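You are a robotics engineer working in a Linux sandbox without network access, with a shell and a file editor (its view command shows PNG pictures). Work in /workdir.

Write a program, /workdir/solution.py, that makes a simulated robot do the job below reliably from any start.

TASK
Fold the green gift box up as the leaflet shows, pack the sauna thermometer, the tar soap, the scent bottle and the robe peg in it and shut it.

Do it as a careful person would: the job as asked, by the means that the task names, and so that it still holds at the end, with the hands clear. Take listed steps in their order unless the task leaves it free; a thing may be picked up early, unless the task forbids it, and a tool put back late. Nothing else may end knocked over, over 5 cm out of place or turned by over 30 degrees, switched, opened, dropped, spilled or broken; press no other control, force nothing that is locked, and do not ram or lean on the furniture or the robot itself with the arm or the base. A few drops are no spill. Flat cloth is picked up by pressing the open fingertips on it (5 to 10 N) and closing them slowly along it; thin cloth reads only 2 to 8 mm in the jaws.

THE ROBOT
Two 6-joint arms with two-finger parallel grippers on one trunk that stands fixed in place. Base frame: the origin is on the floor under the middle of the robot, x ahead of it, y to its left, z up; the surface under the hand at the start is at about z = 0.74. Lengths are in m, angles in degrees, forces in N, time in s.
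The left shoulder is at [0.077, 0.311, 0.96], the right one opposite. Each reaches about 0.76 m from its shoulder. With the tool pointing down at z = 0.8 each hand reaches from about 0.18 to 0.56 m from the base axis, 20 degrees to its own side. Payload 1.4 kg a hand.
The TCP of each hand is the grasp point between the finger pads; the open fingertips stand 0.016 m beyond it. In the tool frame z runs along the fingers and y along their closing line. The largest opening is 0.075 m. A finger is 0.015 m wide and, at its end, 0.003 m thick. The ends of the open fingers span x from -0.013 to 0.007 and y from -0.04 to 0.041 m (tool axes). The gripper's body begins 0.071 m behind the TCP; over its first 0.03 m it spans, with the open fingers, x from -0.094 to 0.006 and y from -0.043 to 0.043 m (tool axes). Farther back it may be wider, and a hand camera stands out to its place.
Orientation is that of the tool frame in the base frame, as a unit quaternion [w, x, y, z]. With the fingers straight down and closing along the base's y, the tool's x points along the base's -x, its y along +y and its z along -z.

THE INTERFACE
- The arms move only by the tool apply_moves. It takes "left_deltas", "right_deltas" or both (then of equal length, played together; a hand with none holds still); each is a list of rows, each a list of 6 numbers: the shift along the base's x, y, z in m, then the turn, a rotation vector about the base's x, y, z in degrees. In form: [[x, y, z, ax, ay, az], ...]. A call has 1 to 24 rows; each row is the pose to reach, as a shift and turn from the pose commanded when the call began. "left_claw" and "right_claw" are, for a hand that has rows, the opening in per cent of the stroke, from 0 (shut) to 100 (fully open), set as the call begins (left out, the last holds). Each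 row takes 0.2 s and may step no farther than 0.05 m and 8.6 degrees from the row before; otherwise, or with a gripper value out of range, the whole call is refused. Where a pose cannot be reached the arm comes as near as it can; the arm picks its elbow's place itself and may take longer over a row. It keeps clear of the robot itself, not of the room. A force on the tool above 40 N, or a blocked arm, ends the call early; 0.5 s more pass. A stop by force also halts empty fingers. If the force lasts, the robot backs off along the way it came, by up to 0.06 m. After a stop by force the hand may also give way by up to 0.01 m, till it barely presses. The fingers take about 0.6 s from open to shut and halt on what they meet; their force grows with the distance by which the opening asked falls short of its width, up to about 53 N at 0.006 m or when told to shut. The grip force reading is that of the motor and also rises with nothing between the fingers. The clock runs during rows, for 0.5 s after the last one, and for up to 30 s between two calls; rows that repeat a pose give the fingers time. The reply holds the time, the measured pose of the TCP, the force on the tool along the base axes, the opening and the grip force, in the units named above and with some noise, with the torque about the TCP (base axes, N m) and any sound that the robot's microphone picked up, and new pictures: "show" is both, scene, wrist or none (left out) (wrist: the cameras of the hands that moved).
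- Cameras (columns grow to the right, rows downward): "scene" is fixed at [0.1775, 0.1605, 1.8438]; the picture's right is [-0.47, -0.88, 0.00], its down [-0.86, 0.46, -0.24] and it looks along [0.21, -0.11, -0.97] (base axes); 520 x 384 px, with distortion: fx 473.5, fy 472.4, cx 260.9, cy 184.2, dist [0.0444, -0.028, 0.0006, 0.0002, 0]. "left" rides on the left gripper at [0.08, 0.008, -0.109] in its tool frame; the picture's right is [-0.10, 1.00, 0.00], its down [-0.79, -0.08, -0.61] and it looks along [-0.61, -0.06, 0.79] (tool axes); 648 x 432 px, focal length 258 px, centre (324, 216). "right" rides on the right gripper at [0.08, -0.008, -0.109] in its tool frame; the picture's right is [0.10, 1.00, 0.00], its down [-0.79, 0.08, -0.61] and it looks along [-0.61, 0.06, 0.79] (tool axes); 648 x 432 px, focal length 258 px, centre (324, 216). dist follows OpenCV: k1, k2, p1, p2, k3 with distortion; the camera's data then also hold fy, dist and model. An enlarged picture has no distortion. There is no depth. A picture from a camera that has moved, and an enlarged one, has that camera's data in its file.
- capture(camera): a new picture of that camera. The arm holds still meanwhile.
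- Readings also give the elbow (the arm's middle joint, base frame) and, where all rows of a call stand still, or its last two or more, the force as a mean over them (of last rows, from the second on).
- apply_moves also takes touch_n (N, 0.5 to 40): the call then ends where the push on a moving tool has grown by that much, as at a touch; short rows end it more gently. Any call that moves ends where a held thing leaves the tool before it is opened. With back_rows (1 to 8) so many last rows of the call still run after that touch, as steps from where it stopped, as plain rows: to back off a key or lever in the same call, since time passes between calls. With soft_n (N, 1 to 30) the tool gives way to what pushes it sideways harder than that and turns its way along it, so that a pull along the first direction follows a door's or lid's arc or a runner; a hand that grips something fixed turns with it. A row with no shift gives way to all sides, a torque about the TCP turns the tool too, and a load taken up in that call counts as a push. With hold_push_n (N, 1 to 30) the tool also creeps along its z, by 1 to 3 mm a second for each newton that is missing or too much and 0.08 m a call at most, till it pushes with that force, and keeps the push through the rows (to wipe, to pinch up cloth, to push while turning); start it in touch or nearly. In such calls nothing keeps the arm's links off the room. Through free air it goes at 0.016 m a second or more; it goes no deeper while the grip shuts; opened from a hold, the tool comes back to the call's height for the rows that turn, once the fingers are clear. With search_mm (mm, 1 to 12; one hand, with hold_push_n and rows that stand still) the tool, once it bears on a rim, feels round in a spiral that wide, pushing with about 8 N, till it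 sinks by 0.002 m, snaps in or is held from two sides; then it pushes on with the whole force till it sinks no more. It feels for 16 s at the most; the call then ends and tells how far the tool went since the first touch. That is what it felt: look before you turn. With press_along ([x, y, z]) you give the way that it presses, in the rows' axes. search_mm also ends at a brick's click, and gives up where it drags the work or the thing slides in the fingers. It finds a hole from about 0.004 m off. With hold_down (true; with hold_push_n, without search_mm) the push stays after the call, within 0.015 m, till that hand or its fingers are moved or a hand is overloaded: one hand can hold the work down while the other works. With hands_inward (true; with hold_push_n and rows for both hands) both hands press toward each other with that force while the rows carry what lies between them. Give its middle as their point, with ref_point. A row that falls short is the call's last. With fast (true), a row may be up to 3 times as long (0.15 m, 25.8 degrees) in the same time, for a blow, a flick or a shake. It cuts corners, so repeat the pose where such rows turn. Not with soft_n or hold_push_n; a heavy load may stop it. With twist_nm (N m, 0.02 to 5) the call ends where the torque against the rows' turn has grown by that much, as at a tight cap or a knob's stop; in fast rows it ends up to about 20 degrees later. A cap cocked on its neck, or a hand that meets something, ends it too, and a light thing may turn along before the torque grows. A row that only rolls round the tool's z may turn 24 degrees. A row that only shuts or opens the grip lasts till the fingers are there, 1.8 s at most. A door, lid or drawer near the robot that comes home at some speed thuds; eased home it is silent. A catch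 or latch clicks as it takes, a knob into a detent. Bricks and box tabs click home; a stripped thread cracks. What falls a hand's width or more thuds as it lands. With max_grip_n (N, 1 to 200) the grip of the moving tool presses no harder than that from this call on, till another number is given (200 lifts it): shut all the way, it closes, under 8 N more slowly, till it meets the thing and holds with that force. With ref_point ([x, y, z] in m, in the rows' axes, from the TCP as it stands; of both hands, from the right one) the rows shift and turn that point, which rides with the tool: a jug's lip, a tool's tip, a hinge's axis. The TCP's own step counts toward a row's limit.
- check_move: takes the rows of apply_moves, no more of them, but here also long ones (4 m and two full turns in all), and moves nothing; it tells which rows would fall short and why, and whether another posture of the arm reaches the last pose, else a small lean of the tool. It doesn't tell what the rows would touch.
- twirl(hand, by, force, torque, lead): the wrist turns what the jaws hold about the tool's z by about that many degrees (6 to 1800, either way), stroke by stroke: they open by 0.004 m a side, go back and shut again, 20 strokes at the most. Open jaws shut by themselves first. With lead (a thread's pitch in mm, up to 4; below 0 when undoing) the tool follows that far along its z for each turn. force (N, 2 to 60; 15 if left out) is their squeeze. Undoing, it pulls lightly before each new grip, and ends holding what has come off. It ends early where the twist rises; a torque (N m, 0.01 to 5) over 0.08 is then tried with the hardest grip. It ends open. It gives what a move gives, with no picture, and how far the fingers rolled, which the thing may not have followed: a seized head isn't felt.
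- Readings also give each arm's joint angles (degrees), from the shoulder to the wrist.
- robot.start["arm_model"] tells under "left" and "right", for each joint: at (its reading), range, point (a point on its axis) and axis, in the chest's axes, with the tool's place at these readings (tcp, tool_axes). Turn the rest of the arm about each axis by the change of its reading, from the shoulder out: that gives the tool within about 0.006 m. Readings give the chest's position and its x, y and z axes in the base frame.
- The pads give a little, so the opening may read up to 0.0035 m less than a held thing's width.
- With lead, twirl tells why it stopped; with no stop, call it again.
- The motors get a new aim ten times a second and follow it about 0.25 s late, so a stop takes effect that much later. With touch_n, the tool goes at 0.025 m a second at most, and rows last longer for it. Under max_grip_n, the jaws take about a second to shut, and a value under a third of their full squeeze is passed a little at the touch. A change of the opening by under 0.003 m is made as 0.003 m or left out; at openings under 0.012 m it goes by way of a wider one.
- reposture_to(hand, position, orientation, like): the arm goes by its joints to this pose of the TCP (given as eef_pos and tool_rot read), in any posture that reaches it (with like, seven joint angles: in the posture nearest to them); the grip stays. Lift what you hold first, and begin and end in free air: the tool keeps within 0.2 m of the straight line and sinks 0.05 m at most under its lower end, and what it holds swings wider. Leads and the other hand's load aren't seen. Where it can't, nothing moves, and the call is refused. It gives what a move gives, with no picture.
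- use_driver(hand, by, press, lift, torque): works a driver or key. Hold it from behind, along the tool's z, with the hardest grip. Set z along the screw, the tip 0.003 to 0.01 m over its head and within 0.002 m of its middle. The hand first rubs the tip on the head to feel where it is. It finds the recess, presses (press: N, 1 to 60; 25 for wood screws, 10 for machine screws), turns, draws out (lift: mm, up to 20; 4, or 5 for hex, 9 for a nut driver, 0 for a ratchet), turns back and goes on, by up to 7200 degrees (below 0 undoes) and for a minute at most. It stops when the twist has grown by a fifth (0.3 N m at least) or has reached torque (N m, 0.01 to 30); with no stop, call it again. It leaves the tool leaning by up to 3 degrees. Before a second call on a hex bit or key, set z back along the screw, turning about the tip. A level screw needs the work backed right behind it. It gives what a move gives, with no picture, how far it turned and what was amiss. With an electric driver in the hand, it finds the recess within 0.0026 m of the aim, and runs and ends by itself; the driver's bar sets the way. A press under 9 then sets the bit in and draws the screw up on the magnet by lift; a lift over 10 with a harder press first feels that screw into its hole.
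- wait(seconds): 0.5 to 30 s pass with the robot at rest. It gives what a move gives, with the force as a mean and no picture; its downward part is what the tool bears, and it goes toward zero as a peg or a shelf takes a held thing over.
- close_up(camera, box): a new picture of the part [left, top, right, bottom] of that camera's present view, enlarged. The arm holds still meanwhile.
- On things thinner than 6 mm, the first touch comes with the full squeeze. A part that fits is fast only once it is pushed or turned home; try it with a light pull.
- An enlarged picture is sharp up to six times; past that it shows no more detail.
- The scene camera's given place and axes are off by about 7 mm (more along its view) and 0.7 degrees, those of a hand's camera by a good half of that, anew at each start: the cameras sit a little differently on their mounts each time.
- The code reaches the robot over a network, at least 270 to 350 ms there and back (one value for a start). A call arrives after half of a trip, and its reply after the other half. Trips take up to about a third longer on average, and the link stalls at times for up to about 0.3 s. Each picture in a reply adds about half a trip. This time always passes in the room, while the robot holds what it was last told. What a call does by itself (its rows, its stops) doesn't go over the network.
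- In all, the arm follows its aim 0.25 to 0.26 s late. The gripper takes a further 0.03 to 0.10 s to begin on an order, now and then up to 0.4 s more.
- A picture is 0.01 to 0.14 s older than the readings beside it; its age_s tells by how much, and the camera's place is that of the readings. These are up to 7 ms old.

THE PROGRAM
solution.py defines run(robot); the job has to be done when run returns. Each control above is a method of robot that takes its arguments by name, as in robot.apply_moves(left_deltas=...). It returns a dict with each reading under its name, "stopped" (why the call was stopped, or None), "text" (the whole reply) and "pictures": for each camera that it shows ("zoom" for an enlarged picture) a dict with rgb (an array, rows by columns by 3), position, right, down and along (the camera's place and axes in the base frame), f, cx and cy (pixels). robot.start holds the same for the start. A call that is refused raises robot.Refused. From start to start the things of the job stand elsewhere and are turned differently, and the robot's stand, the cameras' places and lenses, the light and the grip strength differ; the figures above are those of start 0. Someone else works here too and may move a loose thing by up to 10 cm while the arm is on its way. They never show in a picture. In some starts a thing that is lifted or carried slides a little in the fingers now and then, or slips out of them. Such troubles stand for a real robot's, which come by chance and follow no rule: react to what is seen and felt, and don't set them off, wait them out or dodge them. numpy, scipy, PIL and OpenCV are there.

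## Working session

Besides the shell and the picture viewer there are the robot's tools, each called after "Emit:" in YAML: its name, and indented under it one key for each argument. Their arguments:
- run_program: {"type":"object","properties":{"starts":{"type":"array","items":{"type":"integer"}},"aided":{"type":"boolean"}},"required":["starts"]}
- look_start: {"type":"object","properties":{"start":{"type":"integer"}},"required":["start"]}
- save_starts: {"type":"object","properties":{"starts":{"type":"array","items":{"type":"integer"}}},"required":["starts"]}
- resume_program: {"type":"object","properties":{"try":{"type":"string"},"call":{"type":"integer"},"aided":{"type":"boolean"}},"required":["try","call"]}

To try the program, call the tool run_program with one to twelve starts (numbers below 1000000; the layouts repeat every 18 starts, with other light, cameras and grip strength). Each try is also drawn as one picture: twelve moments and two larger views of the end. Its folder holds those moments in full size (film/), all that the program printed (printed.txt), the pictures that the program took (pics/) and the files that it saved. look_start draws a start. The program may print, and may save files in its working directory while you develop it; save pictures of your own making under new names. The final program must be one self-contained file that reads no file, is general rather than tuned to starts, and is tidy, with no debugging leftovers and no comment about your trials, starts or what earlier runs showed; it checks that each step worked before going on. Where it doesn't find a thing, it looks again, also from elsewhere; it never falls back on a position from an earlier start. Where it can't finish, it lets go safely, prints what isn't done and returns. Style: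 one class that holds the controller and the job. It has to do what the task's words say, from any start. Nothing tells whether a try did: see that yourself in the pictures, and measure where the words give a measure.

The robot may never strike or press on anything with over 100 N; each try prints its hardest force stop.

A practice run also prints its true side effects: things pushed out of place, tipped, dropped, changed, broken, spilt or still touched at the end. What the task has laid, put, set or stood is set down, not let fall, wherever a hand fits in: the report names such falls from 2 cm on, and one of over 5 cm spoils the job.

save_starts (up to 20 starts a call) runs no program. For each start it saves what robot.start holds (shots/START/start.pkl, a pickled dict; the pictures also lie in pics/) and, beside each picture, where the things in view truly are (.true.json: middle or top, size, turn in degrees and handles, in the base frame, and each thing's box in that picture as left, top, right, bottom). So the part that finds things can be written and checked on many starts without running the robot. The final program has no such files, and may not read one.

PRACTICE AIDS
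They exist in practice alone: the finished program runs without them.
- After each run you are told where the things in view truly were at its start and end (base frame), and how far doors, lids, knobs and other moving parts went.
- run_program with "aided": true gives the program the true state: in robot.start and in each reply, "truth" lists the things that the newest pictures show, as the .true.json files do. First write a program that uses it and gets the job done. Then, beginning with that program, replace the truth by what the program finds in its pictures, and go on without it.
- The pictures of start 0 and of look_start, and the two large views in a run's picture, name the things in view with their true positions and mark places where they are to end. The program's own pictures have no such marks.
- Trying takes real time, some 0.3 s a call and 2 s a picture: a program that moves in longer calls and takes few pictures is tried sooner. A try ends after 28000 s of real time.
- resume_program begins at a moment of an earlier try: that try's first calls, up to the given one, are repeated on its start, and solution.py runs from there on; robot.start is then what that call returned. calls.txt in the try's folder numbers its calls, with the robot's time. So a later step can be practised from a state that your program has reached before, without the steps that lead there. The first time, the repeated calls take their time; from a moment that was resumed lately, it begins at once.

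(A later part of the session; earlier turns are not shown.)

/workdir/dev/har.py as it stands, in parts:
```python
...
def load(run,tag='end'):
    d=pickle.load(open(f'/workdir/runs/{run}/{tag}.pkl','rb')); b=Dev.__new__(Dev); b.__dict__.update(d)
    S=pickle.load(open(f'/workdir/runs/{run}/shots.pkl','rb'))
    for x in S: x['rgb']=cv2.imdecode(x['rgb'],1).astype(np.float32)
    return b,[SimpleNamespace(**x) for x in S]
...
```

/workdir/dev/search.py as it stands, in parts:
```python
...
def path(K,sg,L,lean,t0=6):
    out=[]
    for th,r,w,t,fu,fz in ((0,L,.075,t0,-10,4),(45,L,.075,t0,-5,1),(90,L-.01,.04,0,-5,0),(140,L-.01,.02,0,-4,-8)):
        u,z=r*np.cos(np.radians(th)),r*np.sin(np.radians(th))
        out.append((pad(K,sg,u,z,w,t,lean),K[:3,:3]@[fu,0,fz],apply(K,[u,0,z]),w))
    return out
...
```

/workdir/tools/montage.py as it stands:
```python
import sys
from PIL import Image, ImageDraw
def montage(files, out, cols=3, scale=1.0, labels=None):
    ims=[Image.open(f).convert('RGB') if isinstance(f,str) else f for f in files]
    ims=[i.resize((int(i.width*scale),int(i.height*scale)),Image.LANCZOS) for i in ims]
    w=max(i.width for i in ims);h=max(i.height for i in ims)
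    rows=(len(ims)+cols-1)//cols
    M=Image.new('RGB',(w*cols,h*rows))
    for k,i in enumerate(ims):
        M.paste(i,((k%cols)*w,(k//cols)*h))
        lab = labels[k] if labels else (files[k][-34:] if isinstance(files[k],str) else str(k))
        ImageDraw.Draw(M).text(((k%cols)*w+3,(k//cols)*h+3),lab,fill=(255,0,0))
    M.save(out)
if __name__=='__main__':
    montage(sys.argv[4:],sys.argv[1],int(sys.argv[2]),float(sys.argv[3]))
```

View /workdir/view/a.png

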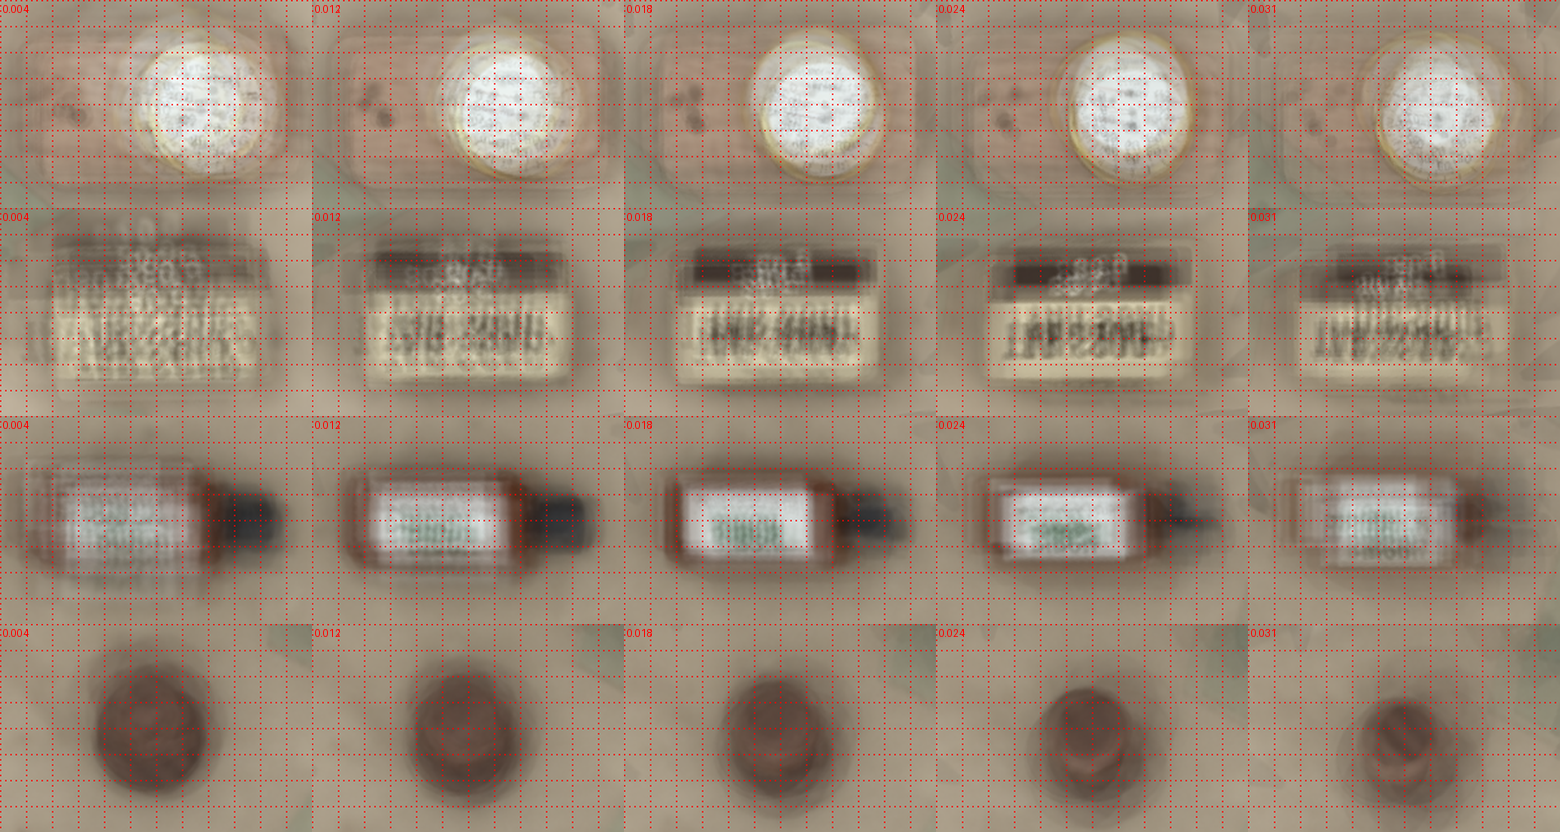

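```bash
cd /workdir; cat > /tmp/c3.py <<'E'
import sys; sys.path.insert(0,'/workdir/dev'); sys.path.insert(0,'/workdir/tools')
from har import *
from PIL import Image
from montage import montage
ims=[]
for n in (14,17):
    b,S=load(f'079_start{n}')
    ims+=[Image.fromarray(np.clip(p.rgb,0,255).astype(np.uint8)) for p in S if 'survey' in p.where]
montage(ims,'/workdir/view/a.png',4,.6)
E
python3 /tmp/c3.py
```

```text
(no output)
```

View /workdir/view/a.png

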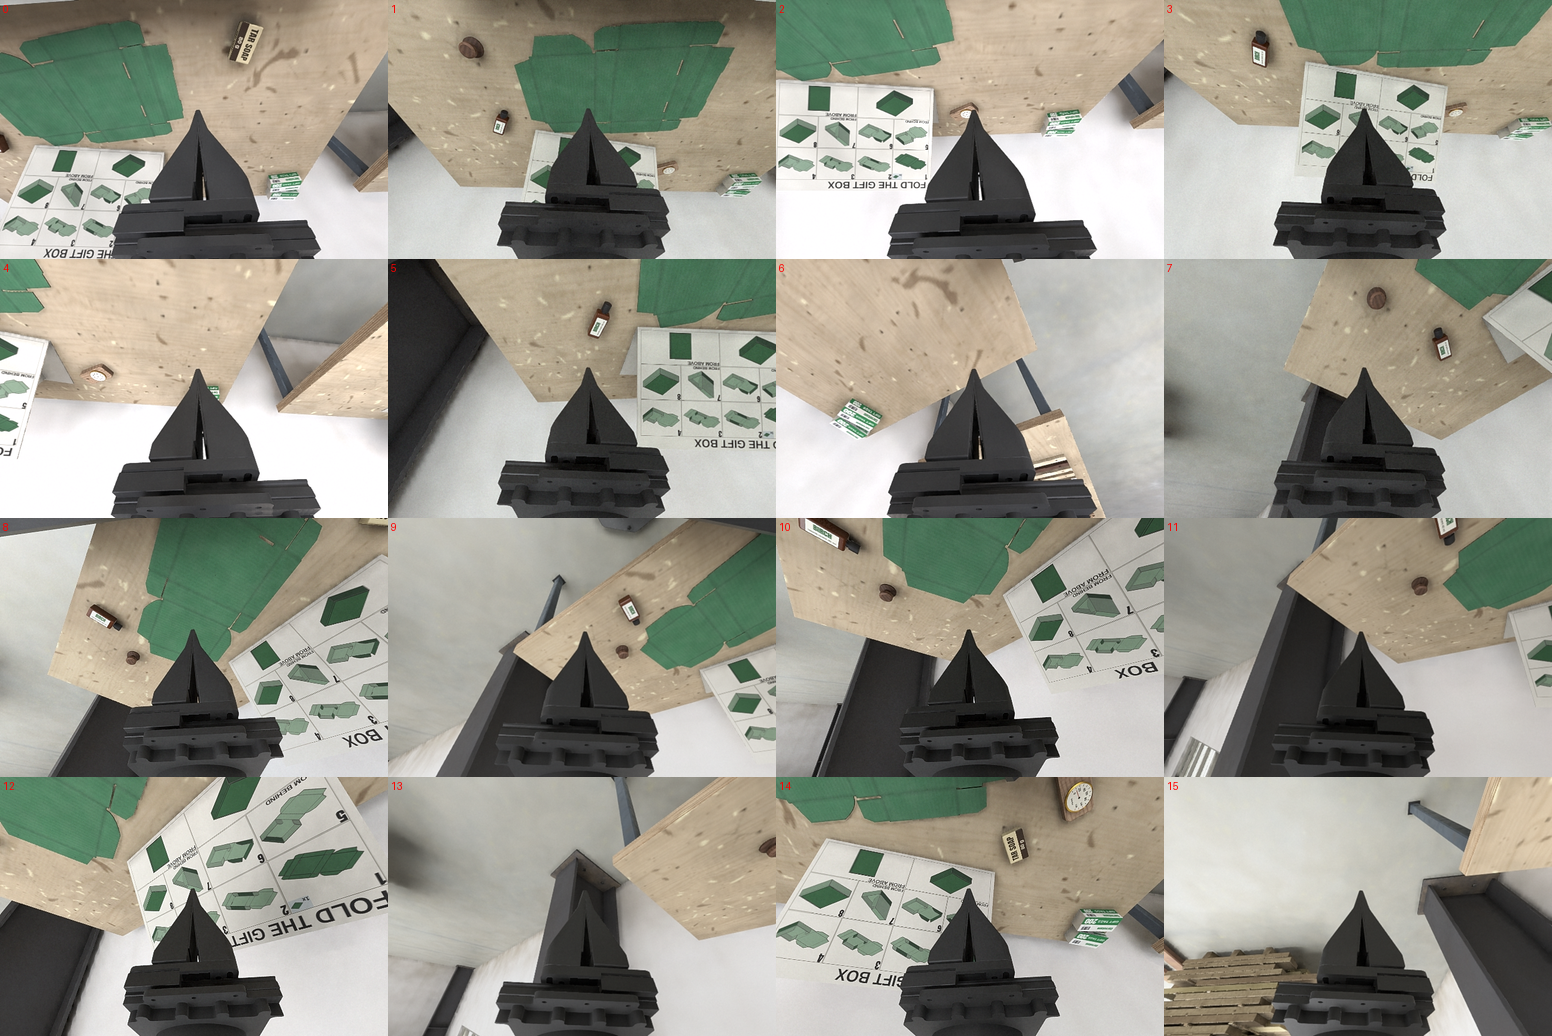

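```bash
cd /workdir; ls; wc -l src/*.py dev/*.py; cat src/10_head.py
```

```text
dev
pics
runs
shots
solution.py
src
start0
tools
view
   198 src/10_head.py
   252 src/20_arms.py
   205 src/30_see.py
     4 src/90_run.py
   109 dev/boxmodel.py
    16 dev/cal1.py
    34 dev/cal2.py
    11 dev/cal3.py
    28 dev/cal4.py
   119 dev/core.py
   187 dev/ctl.py
    36 dev/dry.py
   472 dev/ex.py
    36 dev/fitcoll.py
    34 dev/fold1.py
    81 dev/har.py
     5 dev/mk.py
    41 dev/search.py
    39 dev/shape.py
   659 dev/sol.py
    23 dev/tips.py
    31 dev/x1.py
    33 dev/x_cal.py
  2653 total
"""Folds the green gift box as its leaflet shows, packs four things in it and shuts it.

Lengths are in m, angles in degrees, forces in N. The job is planned for a blank whose lid lies to the
robot's right; for one that lies the other way round, the robot's readings and moves are mirrored.
The box frame has its origin on the table under the middle of the floor, y toward the lid and x toward
the robot. A hand's pose is that of the point between its fingertips.
"""
from types import SimpleNamespace

import cv2
import numpy as np
from scipy import ndimage
from scipy.optimize import least_squares

X, Y, Z = np.eye(3)
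L, R = 'left', 'right'


def unit(v):
    return np.asarray(v, float) / np.linalg.norm(v)


def sincos(angle):
    return np.sin(np.radians(angle)), np.cos(np.radians(angle))


def rotation(rotvec):
    return cv2.Rodrigues(np.radians(np.asarray(rotvec, float)))[0]


def rotvec(matrix):
    return np.degrees(cv2.Rodrigues(np.ascontiguousarray(matrix[:3, :3]))[0].ravel())


def pose(turn=np.eye(3), place=(0, 0, 0)):
    frame = np.eye(4)
    frame[:3, :3], frame[:3, 3] = turn, place
    return frame


def shift(x, y, z):
    return pose(place=(x, y, z))


def about(point, axis, angle):
    turn = rotation(axis * angle)
    return pose(turn, point - turn @ point)


def inverse(frame):
    return pose(frame[:3, :3].T, -frame[:3, :3].T @ frame[:3, 3])


def apply(frame, points):
    return np.asarray(points, float) @ frame[:3, :3].T + frame[:3, 3]


def blend(start, end, part):
    turn = rotation(rotvec(end @ inverse(start)) * part) @ start[:3, :3]
    return pose(turn, start[:3, 3] * (1 - part) + end[:3, 3] * part)


def apart(a, b):
    """The distance and the angle between two poses."""
    return np.linalg.norm(a[:3, 3] - b[:3, 3]), np.linalg.norm(rotvec(a @ inverse(b)))


def heading(vector):
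    return np.degrees(np.arctan2(vector[1], vector[0]))


def on_table(x, y, yaw):
    return pose(rotation(Z * yaw), (x, y, TABLE))


def tool(place, yaw=0, tilt=0, toward=0):
    """Fingers down, turned by yaw, then tilted so that they point toward the given heading."""
    sin, cos = sincos(toward)
    return pose(rotation([sin * tilt, -cos * tilt, 0]) @ rotation(Z * yaw) @ np.diag([-1., 1, -1]), place)


def pushing(frame, force, point=None, torque=0):
    """An aim for a hand: a pose with the wrench that the hand is to exert there."""
    lever = np.zeros(3) if point is None else point - frame[:3, 3]
    return frame, np.r_[force, np.cross(lever, force) + torque]


def project(points):
    """Pixels of points that are given in a hand camera's frame."""
    return CENTRE + FOCAL * points[..., :2] / np.maximum(points[..., 2:], 1e-3)


def in_picture(pixels, border=2):
    return ((pixels > border) & (pixels < 2 * CENTRE - border)).all(-1)


def sample(image, pixels):
    spots = (pixels - .5).astype(np.float32).reshape(len(pixels), -1, 2)
    values = cv2.remap(image, spots, None, cv2.INTER_LINEAR, borderMode=cv2.BORDER_REPLICATE)
    return values.reshape(pixels.shape[:-1] + image.shape[2:])


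def greenness(rgb):
    return (rgb[..., 1] - rgb[..., 0]) / (rgb[..., 1] + rgb[..., 0] + 12)


def blank_panels():
    """The blank's panels: parent, a point on the crease, the crease's axis and the outline."""
    def mirrored(outline):
        return [(-x, y) for x, y in outline][::-1]

    def whole(half):
        return half + mirrored(half)

    panels = {
        'floor': (None, (0, 0), X, whole([(101.5, -81.5), (101.5, 81.5)])),
        'front wall': ('floor', (0, -81.5), -X, whole([(103.6, -129.6), (103.6, -86), (101.5, -81.5)])),
        'wall top': ('front wall', (0, -129.6), -X, whole([(99.3, -136.3), (99.7, -129.6)])),
        'inner wall': ('wall top', (0, -136.3), -X,
                       whole([(39, -183), (41, -186), (72, -186), (74, -183), (96.5, -183), (99.3, -136.3)])),
        'back wall': ('floor', (0, 81.5), X, whole([(101.5, 81.5), (101.5, 129.7)])),
        'lid': ('back wall', (0, 129.7), X, whole([(97.7, 129.7), (97.7, 282.7)])),
        'flap': ('lid', (0, 282.7), X, whole([(92, 282.7), (80.5, 322.4)]))}
    for sign, end, order in ((1, 'near ', list), (-1, 'far ', mirrored)):
        panels[end + 'side'] = ('floor', (101.5 * sign, 0), -Y * sign,
                                order([(101.5, -79), (150, -79), (150, 79), (101.5, 79)]))
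        panels[end + 'front ear'] = (end + 'side', (0, -78.2), -X, order(
            [(105.2, -138.6), (138.4, -138.6), (148.2, -119.5), (148.2, -79), (105.2, -79)]))
        panels[end + 'back ear'] = (end + 'side', (0, 78.2), X, order(
            [(105, 79), (148.2, 79), (148.2, 114.5), (138, 133.7), (105, 133.7)]))
        panels[end + 'wing'] = ('lid', (97.2 * sign, 0), -Y * sign, order(
            [(97.7, 136.3), (105, 137.5), (113, 142.5), (121, 151), (129, 163.5), (137.2, 179.5),
             (137.2, 261), (97.7, 276)]))
    return {name: SimpleNamespace(parent=parent, pivot=np.r_[np.divide(pivot, 1000), CARD / 2], axis=axis,
                                  outline=np.divide(outline, 1000))
            for name, (parent, pivot, axis, outline) in panels.items()}


def panel_frames(angles):
    """Where each panel lies in the box frame with its creases folded by the given angles."""
    frames = {None: np.eye(4)}
    for name, panel in PANELS.items():
        frames[name] = frames[panel.parent] @ about(panel.pivot, panel.axis, angles.get(name, 0))
    return frames


def panel_rims():
    """Points along every panel's outline: the panel's number, the place and the direction."""
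    rims = []
    for number, panel in enumerate(PANELS.values()):
        for start, end in zip(panel.outline, np.roll(panel.outline, -1, 0)):
            count = max(1, int(np.linalg.norm(end - start) / .003))
            rims += [(number, np.r_[start + (end - start) * (index + .5) / count, 0], np.r_[unit(end - start), 0])
                     for index in range(count)]
    return map(np.array, zip(*rims))


def hand_spheres():
    """Spheres (x, y, z, radius) that cover an open gripper and its camera."""
    fingers = [(x, side * (.0375 + radius), -depth, radius) for side in (1, -1)
               for depth, radius in ((.004, .002), (.02, .004), (.04, .008), (.06, .012))
               for x in np.linspace(.006 - radius, radius - .007 - 1.2 * depth, 2 + int(depth / .02))]
    body = [(x, y, -.095, .018) for x in np.linspace(-.085, -.012, 4) for y in np.linspace(-.042, .042, 4)]
    wrist = [(-.044, 0, z, .034) for z in (-.13, -.155, -.18)]
    camera = [(.085, y, -.13, .022) for y in (-.012, .012)] + [(x, 0, -.15, .012) for x in (0, .025, .05)]
    return np.array(fingers + body + wrist + camera)


TABLE = 0.74
CARD = 0.003
PANELS = blank_panels()
RIM_PANEL, RIM, RIM_WAY = panel_rims()

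STROKE = 0.075
TIP = shift(0, 0, .016)
APEX = np.array([.0063, .0018, .0152])
SPHERES = hand_spheres()
MIRROR = np.diag([1., -1, 1, 1])
MOUNT = {L: pose(rotation([-28.43, -31.37, 91.74]), (.08, .008, -.1092))}
MOUNT[R] = MIRROR @ MOUNT[L] @ np.diag([-1., 1, 1, 1])
FOCAL, CENTRE = 257.6, np.array([324., 216.])
SIDE = {L: 1, R: -1}

# The joints: which readings they are, their give in degrees per N m (motor, and gears beyond the
# reading), their friction band and play, and their droop, in degrees.
JOINTS = [0, 1, 3, 4, 5, 6]
MOTOR_GIVE = np.degrees(1 / np.array([80, 80, 80, 10, 10, 10]))
GEAR_GIVE = np.array([.02, .02, .02, .7, .7, .7])
BAND = np.array([.25, .85, .45, .42, .45, .42])
PLAY = np.array([.15, .06, .04, .04, .07, .05])
DROOP = np.array([0, .15, 0, 0, 0, 0])

# The leaflet as a block in its own frame: x through its thickness, y along its foot, z up its face.
LEAFLET = np.array([[0, -.21, 0], [.1, .21, .3]])

# The table from above: the cell size and each cell's place.
CELL = 0.004
GRID = np.stack(np.broadcast_arrays(np.arange(-.1, .9, CELL)[:, None], np.arange(-.8, .8, CELL), TABLE), -1)
```

```bash
cd /workdir; cat src/20_arms.py
```

```text
class BoxPacker:
    """The arms' controller, the seeing and the job."""

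    def __init__(self, robot):
        self.robot = robot
        self.reply = robot.start
        self.box = None
        self.angles = dict.fromkeys(PANELS, 0.)
        self.leaflet = None
        self.set_up_arms(mirrored=False)

    # ------------------------------------------------------------------ the arms' model

    def set_up_arms(self, mirrored):
        start = self.robot.start
        self.mirrored = mirrored
        self.flip = MIRROR if mirrored else np.eye(4)
        chest = self.flip @ pose(np.array(start['chest axes']).T, start['chest position'])
        self.arms = {}
        for hand, name in zip((L, R), (R, L) if mirrored else (L, R)):
            model = start['arm_model'][name]
            points = apply(chest, np.array(model['point'])[JOINTS])
            axes = np.array([unit(chest[:3, :3] @ model['axis'][j]) for j in JOINTS]) * self.flip[1, 1]
            twists = np.zeros((6, 4, 4))
            twists[:, :3, :3] = np.cross(np.eye(3), axes[:, None])
            twists[:, :3, 3] = np.cross(points, axes)
            left, _, right = np.linalg.svd(np.array(model['tool_axes']).T)
            self.arms[hand] = arm = SimpleNamespace(
                name=name, points=points, axes=axes, twists=twists, zero=np.array(model['at'])[JOINTS],
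                limits=np.array(model['range'])[JOINTS], offset=np.zeros(6), base=np.eye(4), mount=MOUNT[hand],
                tcp=chest @ pose(left @ right, model['tcp']) @ self.flip,
                white=start['pictures'][name]['rgb'][350:420, 240:400].mean((0, 1)))
            arm.home = arm.zero
            arm.home = self.solve(hand, tool([.33, .25 * SIDE[hand], .88]))
        self.take_reply(self.reply)
        self.restart()

    def chain(self, hand, joints):
        """The TCP's pose, and each joint's place and axis, at these joint angles."""
        arm = self.arms[hand]
        sin, cos = sincos((joints - arm.zero)[:, None, None])
        frames = [np.eye(4)]
        for step in np.eye(4) + sin * arm.twists + (1 - cos) * arm.twists @ arm.twists:
            frames.append(frames[-1] @ step)
        frames = np.array(frames)
        points = (frames[1:, :3, :3] @ arm.points[..., None])[..., 0] + frames[1:, :3, 3]
        return frames[6] @ arm.tcp, points, (frames[1:, :3, :3] @ arm.axes[..., None])[..., 0]

    def forward(self, hand, joints):
        return self.arms[hand].base @ self.chain(hand, joints)[0] @ TIP

    def solve(self, hand, goal, joints=None, spare=2):
        """The joint angles that bring the hand to a pose, or None."""
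        arm = self.arms[hand]
        goal = inverse(arm.base) @ goal @ inverse(TIP)
        joints = arm.home if joints is None else joints
        low, high = (arm.limits + arm.offset[:, None] + [spare, -spare]).T
        for _ in range(50):
            tcp, points, axes = self.chain(hand, joints)
            error = np.r_[goal[:3, 3] - tcp[:3, 3], .2 * np.radians(rotvec(goal @ inverse(tcp)))]
            if np.abs(error).max() < 3e-5:
                return joints
            slopes = np.c_[np.cross(axes, tcp[:3, 3] - points), .2 * axes]
            step = np.degrees(np.linalg.solve(slopes @ slopes.T + 1e-4 * np.eye(6), slopes @ error))
            joints = np.clip(joints + step * min(1, 20 / np.abs(step).max()), low, high)
        return None

    def loads(self, hand, joints, wrench):
        """The joints' torques under a wrench at the fingertips, and how far the hand's weight bends them."""
        tcp, points, axes = self.chain(hand, joints)
        torques = np.cross(axes, (tcp @ TIP)[:3, 3] - points) @ wrench[:3] + axes @ wrench[3:]
        lever = points[4] + apply(tcp, [-.044, 0, -.1]) - 2 * points[3]
        return torques, np.eye(6)[3] * GEAR_GIVE[3] * (axes[3] @ np.cross(lever, -6.87 * Z))

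    def command(self, hand, joints, wrench, lean=0):
        """The pose to ask for, so that the soft arm comes to these joint angles and exerts the wrench."""
        torques, sag = self.loads(hand, joints, wrench)
        ahead = torques * (MOTOR_GIVE + GEAR_GIVE) + (BAND + PLAY) * lean - sag - DROOP
        return self.chain(hand, joints - self.arms[hand].offset + ahead)[0]

    def posture(self, hand):
        """The joint angles as read, less their give, and the pose's small rest beyond the model."""
        arm = self.arms[hand]
        torques, sag = self.loads(hand, arm.read_joints, arm.wrench)
        joints = arm.read_joints + sag - PLAY * arm.lean - GEAR_GIVE * torques
        return joints, inverse(self.chain(hand, arm.read_joints)[0]) @ arm.read

    def placed(self, hand, posture):
        """Where the TCP truly is in a posture."""
        arm = self.arms[hand]
        return arm.base @ self.chain(hand, posture[0] + arm.offset)[0] @ posture[1]

    def tip(self, hand):
        return self.placed(hand, self.posture(hand)) @ TIP

    def goal(self, hand):
        return self.forward(hand, self.arms[hand].joints)

    def body(self, hand, joints):
        """Spheres that cover the hand and the forearm."""
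        tcp, points, _ = self.chain(hand, joints)
        links = np.r_[np.linspace(points[4], points[3], 3), np.linspace(points[3], points[2], 6)[1:]]
        return np.r_[np.c_[apply(tcp @ TIP, SPHERES[:, :3]), SPHERES[:, 3]], np.c_[links, np.full(8, .036)]]

    def clearance(self, hand, joints):
        """How far the hand is from the robot's platform and from the leaflet."""
        def to_block(points, low, high):
            outside = np.maximum(low - points, points - high)
            return np.linalg.norm(np.maximum(outside, 0), axis=1) + np.minimum(outside.max(1), 0)

        spheres = self.body(hand, joints)
        gaps = to_block(spheres[:, :3], np.array([-.2, -.44, .8]), np.array([.16, .44, .85]))
        if self.leaflet is not None:
            gaps = np.minimum(gaps, to_block(apply(inverse(self.leaflet), spheres[:, :3]), *LEAFLET))
        return (gaps - spheres[:, 3]).min()

    def reaches(self, hand, goal, room=.012):
        joints = self.solve(hand, goal, spare=5)
        return joints is not None and joints[2] < 152 and self.clearance(hand, joints) > room

    # ------------------------------------------------------------------ moving

    def take_reply(self, reply):
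        self.reply = reply
        for arm in self.arms.values():
            real, *vector = unit(reply[arm.name + '_tool_rot'])
            turn = rotation(unit(vector) * 2 * heading([real, np.linalg.norm(vector)]))
            arm.read = self.flip @ pose(turn, reply[arm.name + '_eef_pos']) @ self.flip
            arm.read_joints = np.array(reply[arm.name + '_joint angles'])[JOINTS]
            arm.width = reply[arm.name + '_grip_width']

    def restart(self):
        """Takes the measured poses for the commanded ones, as the robot does after a stop."""
        for hand, arm in self.arms.items():
            arm.asked, arm.wrench, arm.lean = arm.read, np.zeros(6), np.zeros(6)
            arm.joints = self.posture(hand)[0] + arm.offset

    def anchor(self, hand):
        """Makes the commanded pose known again by asking for it outright."""
        arm = self.arms[hand]
        asked = self.command(hand, arm.joints, np.zeros(6), arm.lean)
        real = self.flip @ asked @ self.flip
        turn = rotvec(real)
        sin, cos = sincos(np.linalg.norm(turn) / 2)
        try:
            self.take_reply(self.robot.reposture_to(
                hand=arm.name, position=real[:3, 3].tolist(), orientation=[cos, *(sin * unit(turn)).tolist()],
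                like=self.reply[arm.name + '_joint angles']))
            arm.asked = asked
        except self.robot.Refused:
            pass

    def deltas(self, hand, frames):
        arm = self.arms[hand]
        first = self.flip @ arm.asked @ self.flip
        rows = [self.flip @ frame @ self.flip for frame in frames]
        return [np.r_[row[:3, 3] - first[:3, 3], rotvec(row @ inverse(first))].tolist() for row in rows]

    def move(self, ways, jaws=None, grip=None, step=.015, turn=6, ramp=6, hold=0, by_joints=False):
        """Moves hands together through their lists of aims, each a pose or a pose with a wrench.

        jaws gives the openings and grip the squeeze. A row is at most step long, turns by turn and
        changes the force by ramp; hold rows stand still at the end.
        """
        paths = {hand: [(self.arms[hand].joints, self.arms[hand].wrench)] for hand in ways}
        for index in range(max(map(len, ways.values()))):
            legs, count = {}, 1
            for hand, way in ways.items():
                aim = way[min(index, len(way) - 1)]
                end, wrench = aim if isinstance(aim, tuple) else (aim, np.zeros(6))
                joints, before = paths[hand][-1]
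                start = self.forward(hand, joints)
                distance, angle = apart(start, end)
                count = max(count, distance / step, angle / turn, np.linalg.norm(wrench - before) / ramp)
                legs[hand] = joints, start, end, before, wrench
            count = int(np.ceil(count - .01))
            for hand, (first, start, end, before, wrench) in legs.items():
                last = self.solve(hand, end) if by_joints else first
                for part in np.arange(1, count + 1) / count:
                    if not by_joints:
                        last = self.solve(hand, blend(start, end, part), last)
                    if last is None:
                        raise RuntimeError(f'a pose is out of the {self.arms[hand].name} hand\'s reach')
                    joints = first + (last - first) * part if by_joints else last
                    paths[hand].append((joints, before + (wrench - before) * part))
        options = {self.arms[hand].name + '_claw': float(np.clip(100 * width / STROKE, 0, 100))
                   for hand, width in (jaws or {}).items()}
        if grip:
            options['max_grip_n'] = grip
        self.send({hand: path[1:] + path[-1:] * hold for hand, path in paths.items()}, options)

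    def send(self, paths, options):
        rows = {hand: [self.arms[hand].asked] for hand in paths}
        for points in zip(*paths.values()):
            ahead = {}
            for hand, (joints, wrench) in zip(paths, points):
                arm = self.arms[hand]
                arm.lean = np.clip(arm.lean + (joints - arm.joints) / .25, -1, 1)
                arm.joints, arm.wrench = joints, wrench
                ahead[hand] = self.command(hand, joints, wrench, arm.lean)
            count = 1 + int(np.max([np.divide(apart(rows[hand][-1], ahead[hand]), (.048, 8.3)) for hand in rows]))
            for hand, row in rows.items():
                row += [blend(row[-1], ahead[hand], part / count) for part in range(1, count + 1)]
        total = len(rows[hand]) - 1
        for part in np.array_split(np.arange(total) + 1, -(-total // 24)):
            for hand, row in rows.items():
                arm = self.arms[hand]
                options[arm.name + '_deltas'] = self.deltas(hand, [row[index] for index in part])
                arm.asked = row[part[-1]]
            self.take_reply(self.robot.apply_moves(**options))
            if self.reply['stopped'] or 'out of reach' in self.reply['text']:
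                self.restart()
                raise RuntimeError(self.reply['stopped'] or 'a hand fell short of its pose')

    def go(self, hand, *aims, jaw=None, **options):
        self.move({hand: aims}, None if jaw is None else {hand: jaw}, **options)

    def raised(self, hand, frame, height):
        """The pose lifted to this height over the table, or as far toward it as the arm reaches."""
        for part in (1, .7, .4):
            lifted = shift(0, 0, max(0, TABLE + height - frame[2, 3]) * part) @ frame
            if self.solve(hand, lifted) is not None:
                return lifted
        return frame

    def travel(self, goals, jaws=None, height=.09, **options):
        """Takes hands to their poses over everything that lies on the table."""
        ways = {hand: [self.raised(hand, self.goal(hand), height), self.raised(hand, goal, height), goal]
                for hand, goal in goals.items()}
        self.move(ways, jaws, **{'grip': 200, 'step': .04, 'turn': 7.5, 'by_joints': True, **options})

    def park(self, *hands):
        self.travel({hand: tool([.3, .42 * SIDE[hand], .93]) for hand in hands})

    def wait(self, seconds):
        self.take_reply(self.robot.wait(seconds=seconds))

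    def photo(self, hand):
        """A picture from a hand's camera, white-balanced on the grey gripper."""
        arm = self.arms[hand]
        rgb = self.straightened(hand, self.robot.capture(camera=arm.name)['pictures'][arm.name])
        return SimpleNamespace(hand=hand, rgb=rgb, posture=self.posture(hand))

    def straightened(self, hand, picture):
        white = self.arms[hand].white
        rgb = picture['rgb'] * (white[1] / white)
        return np.ascontiguousarray(rgb[:, ::-1] if self.mirrored else rgb, np.float32)

    def camera(self, photo):
        return self.placed(photo.hand, photo.posture) @ self.arms[photo.hand].mount
```

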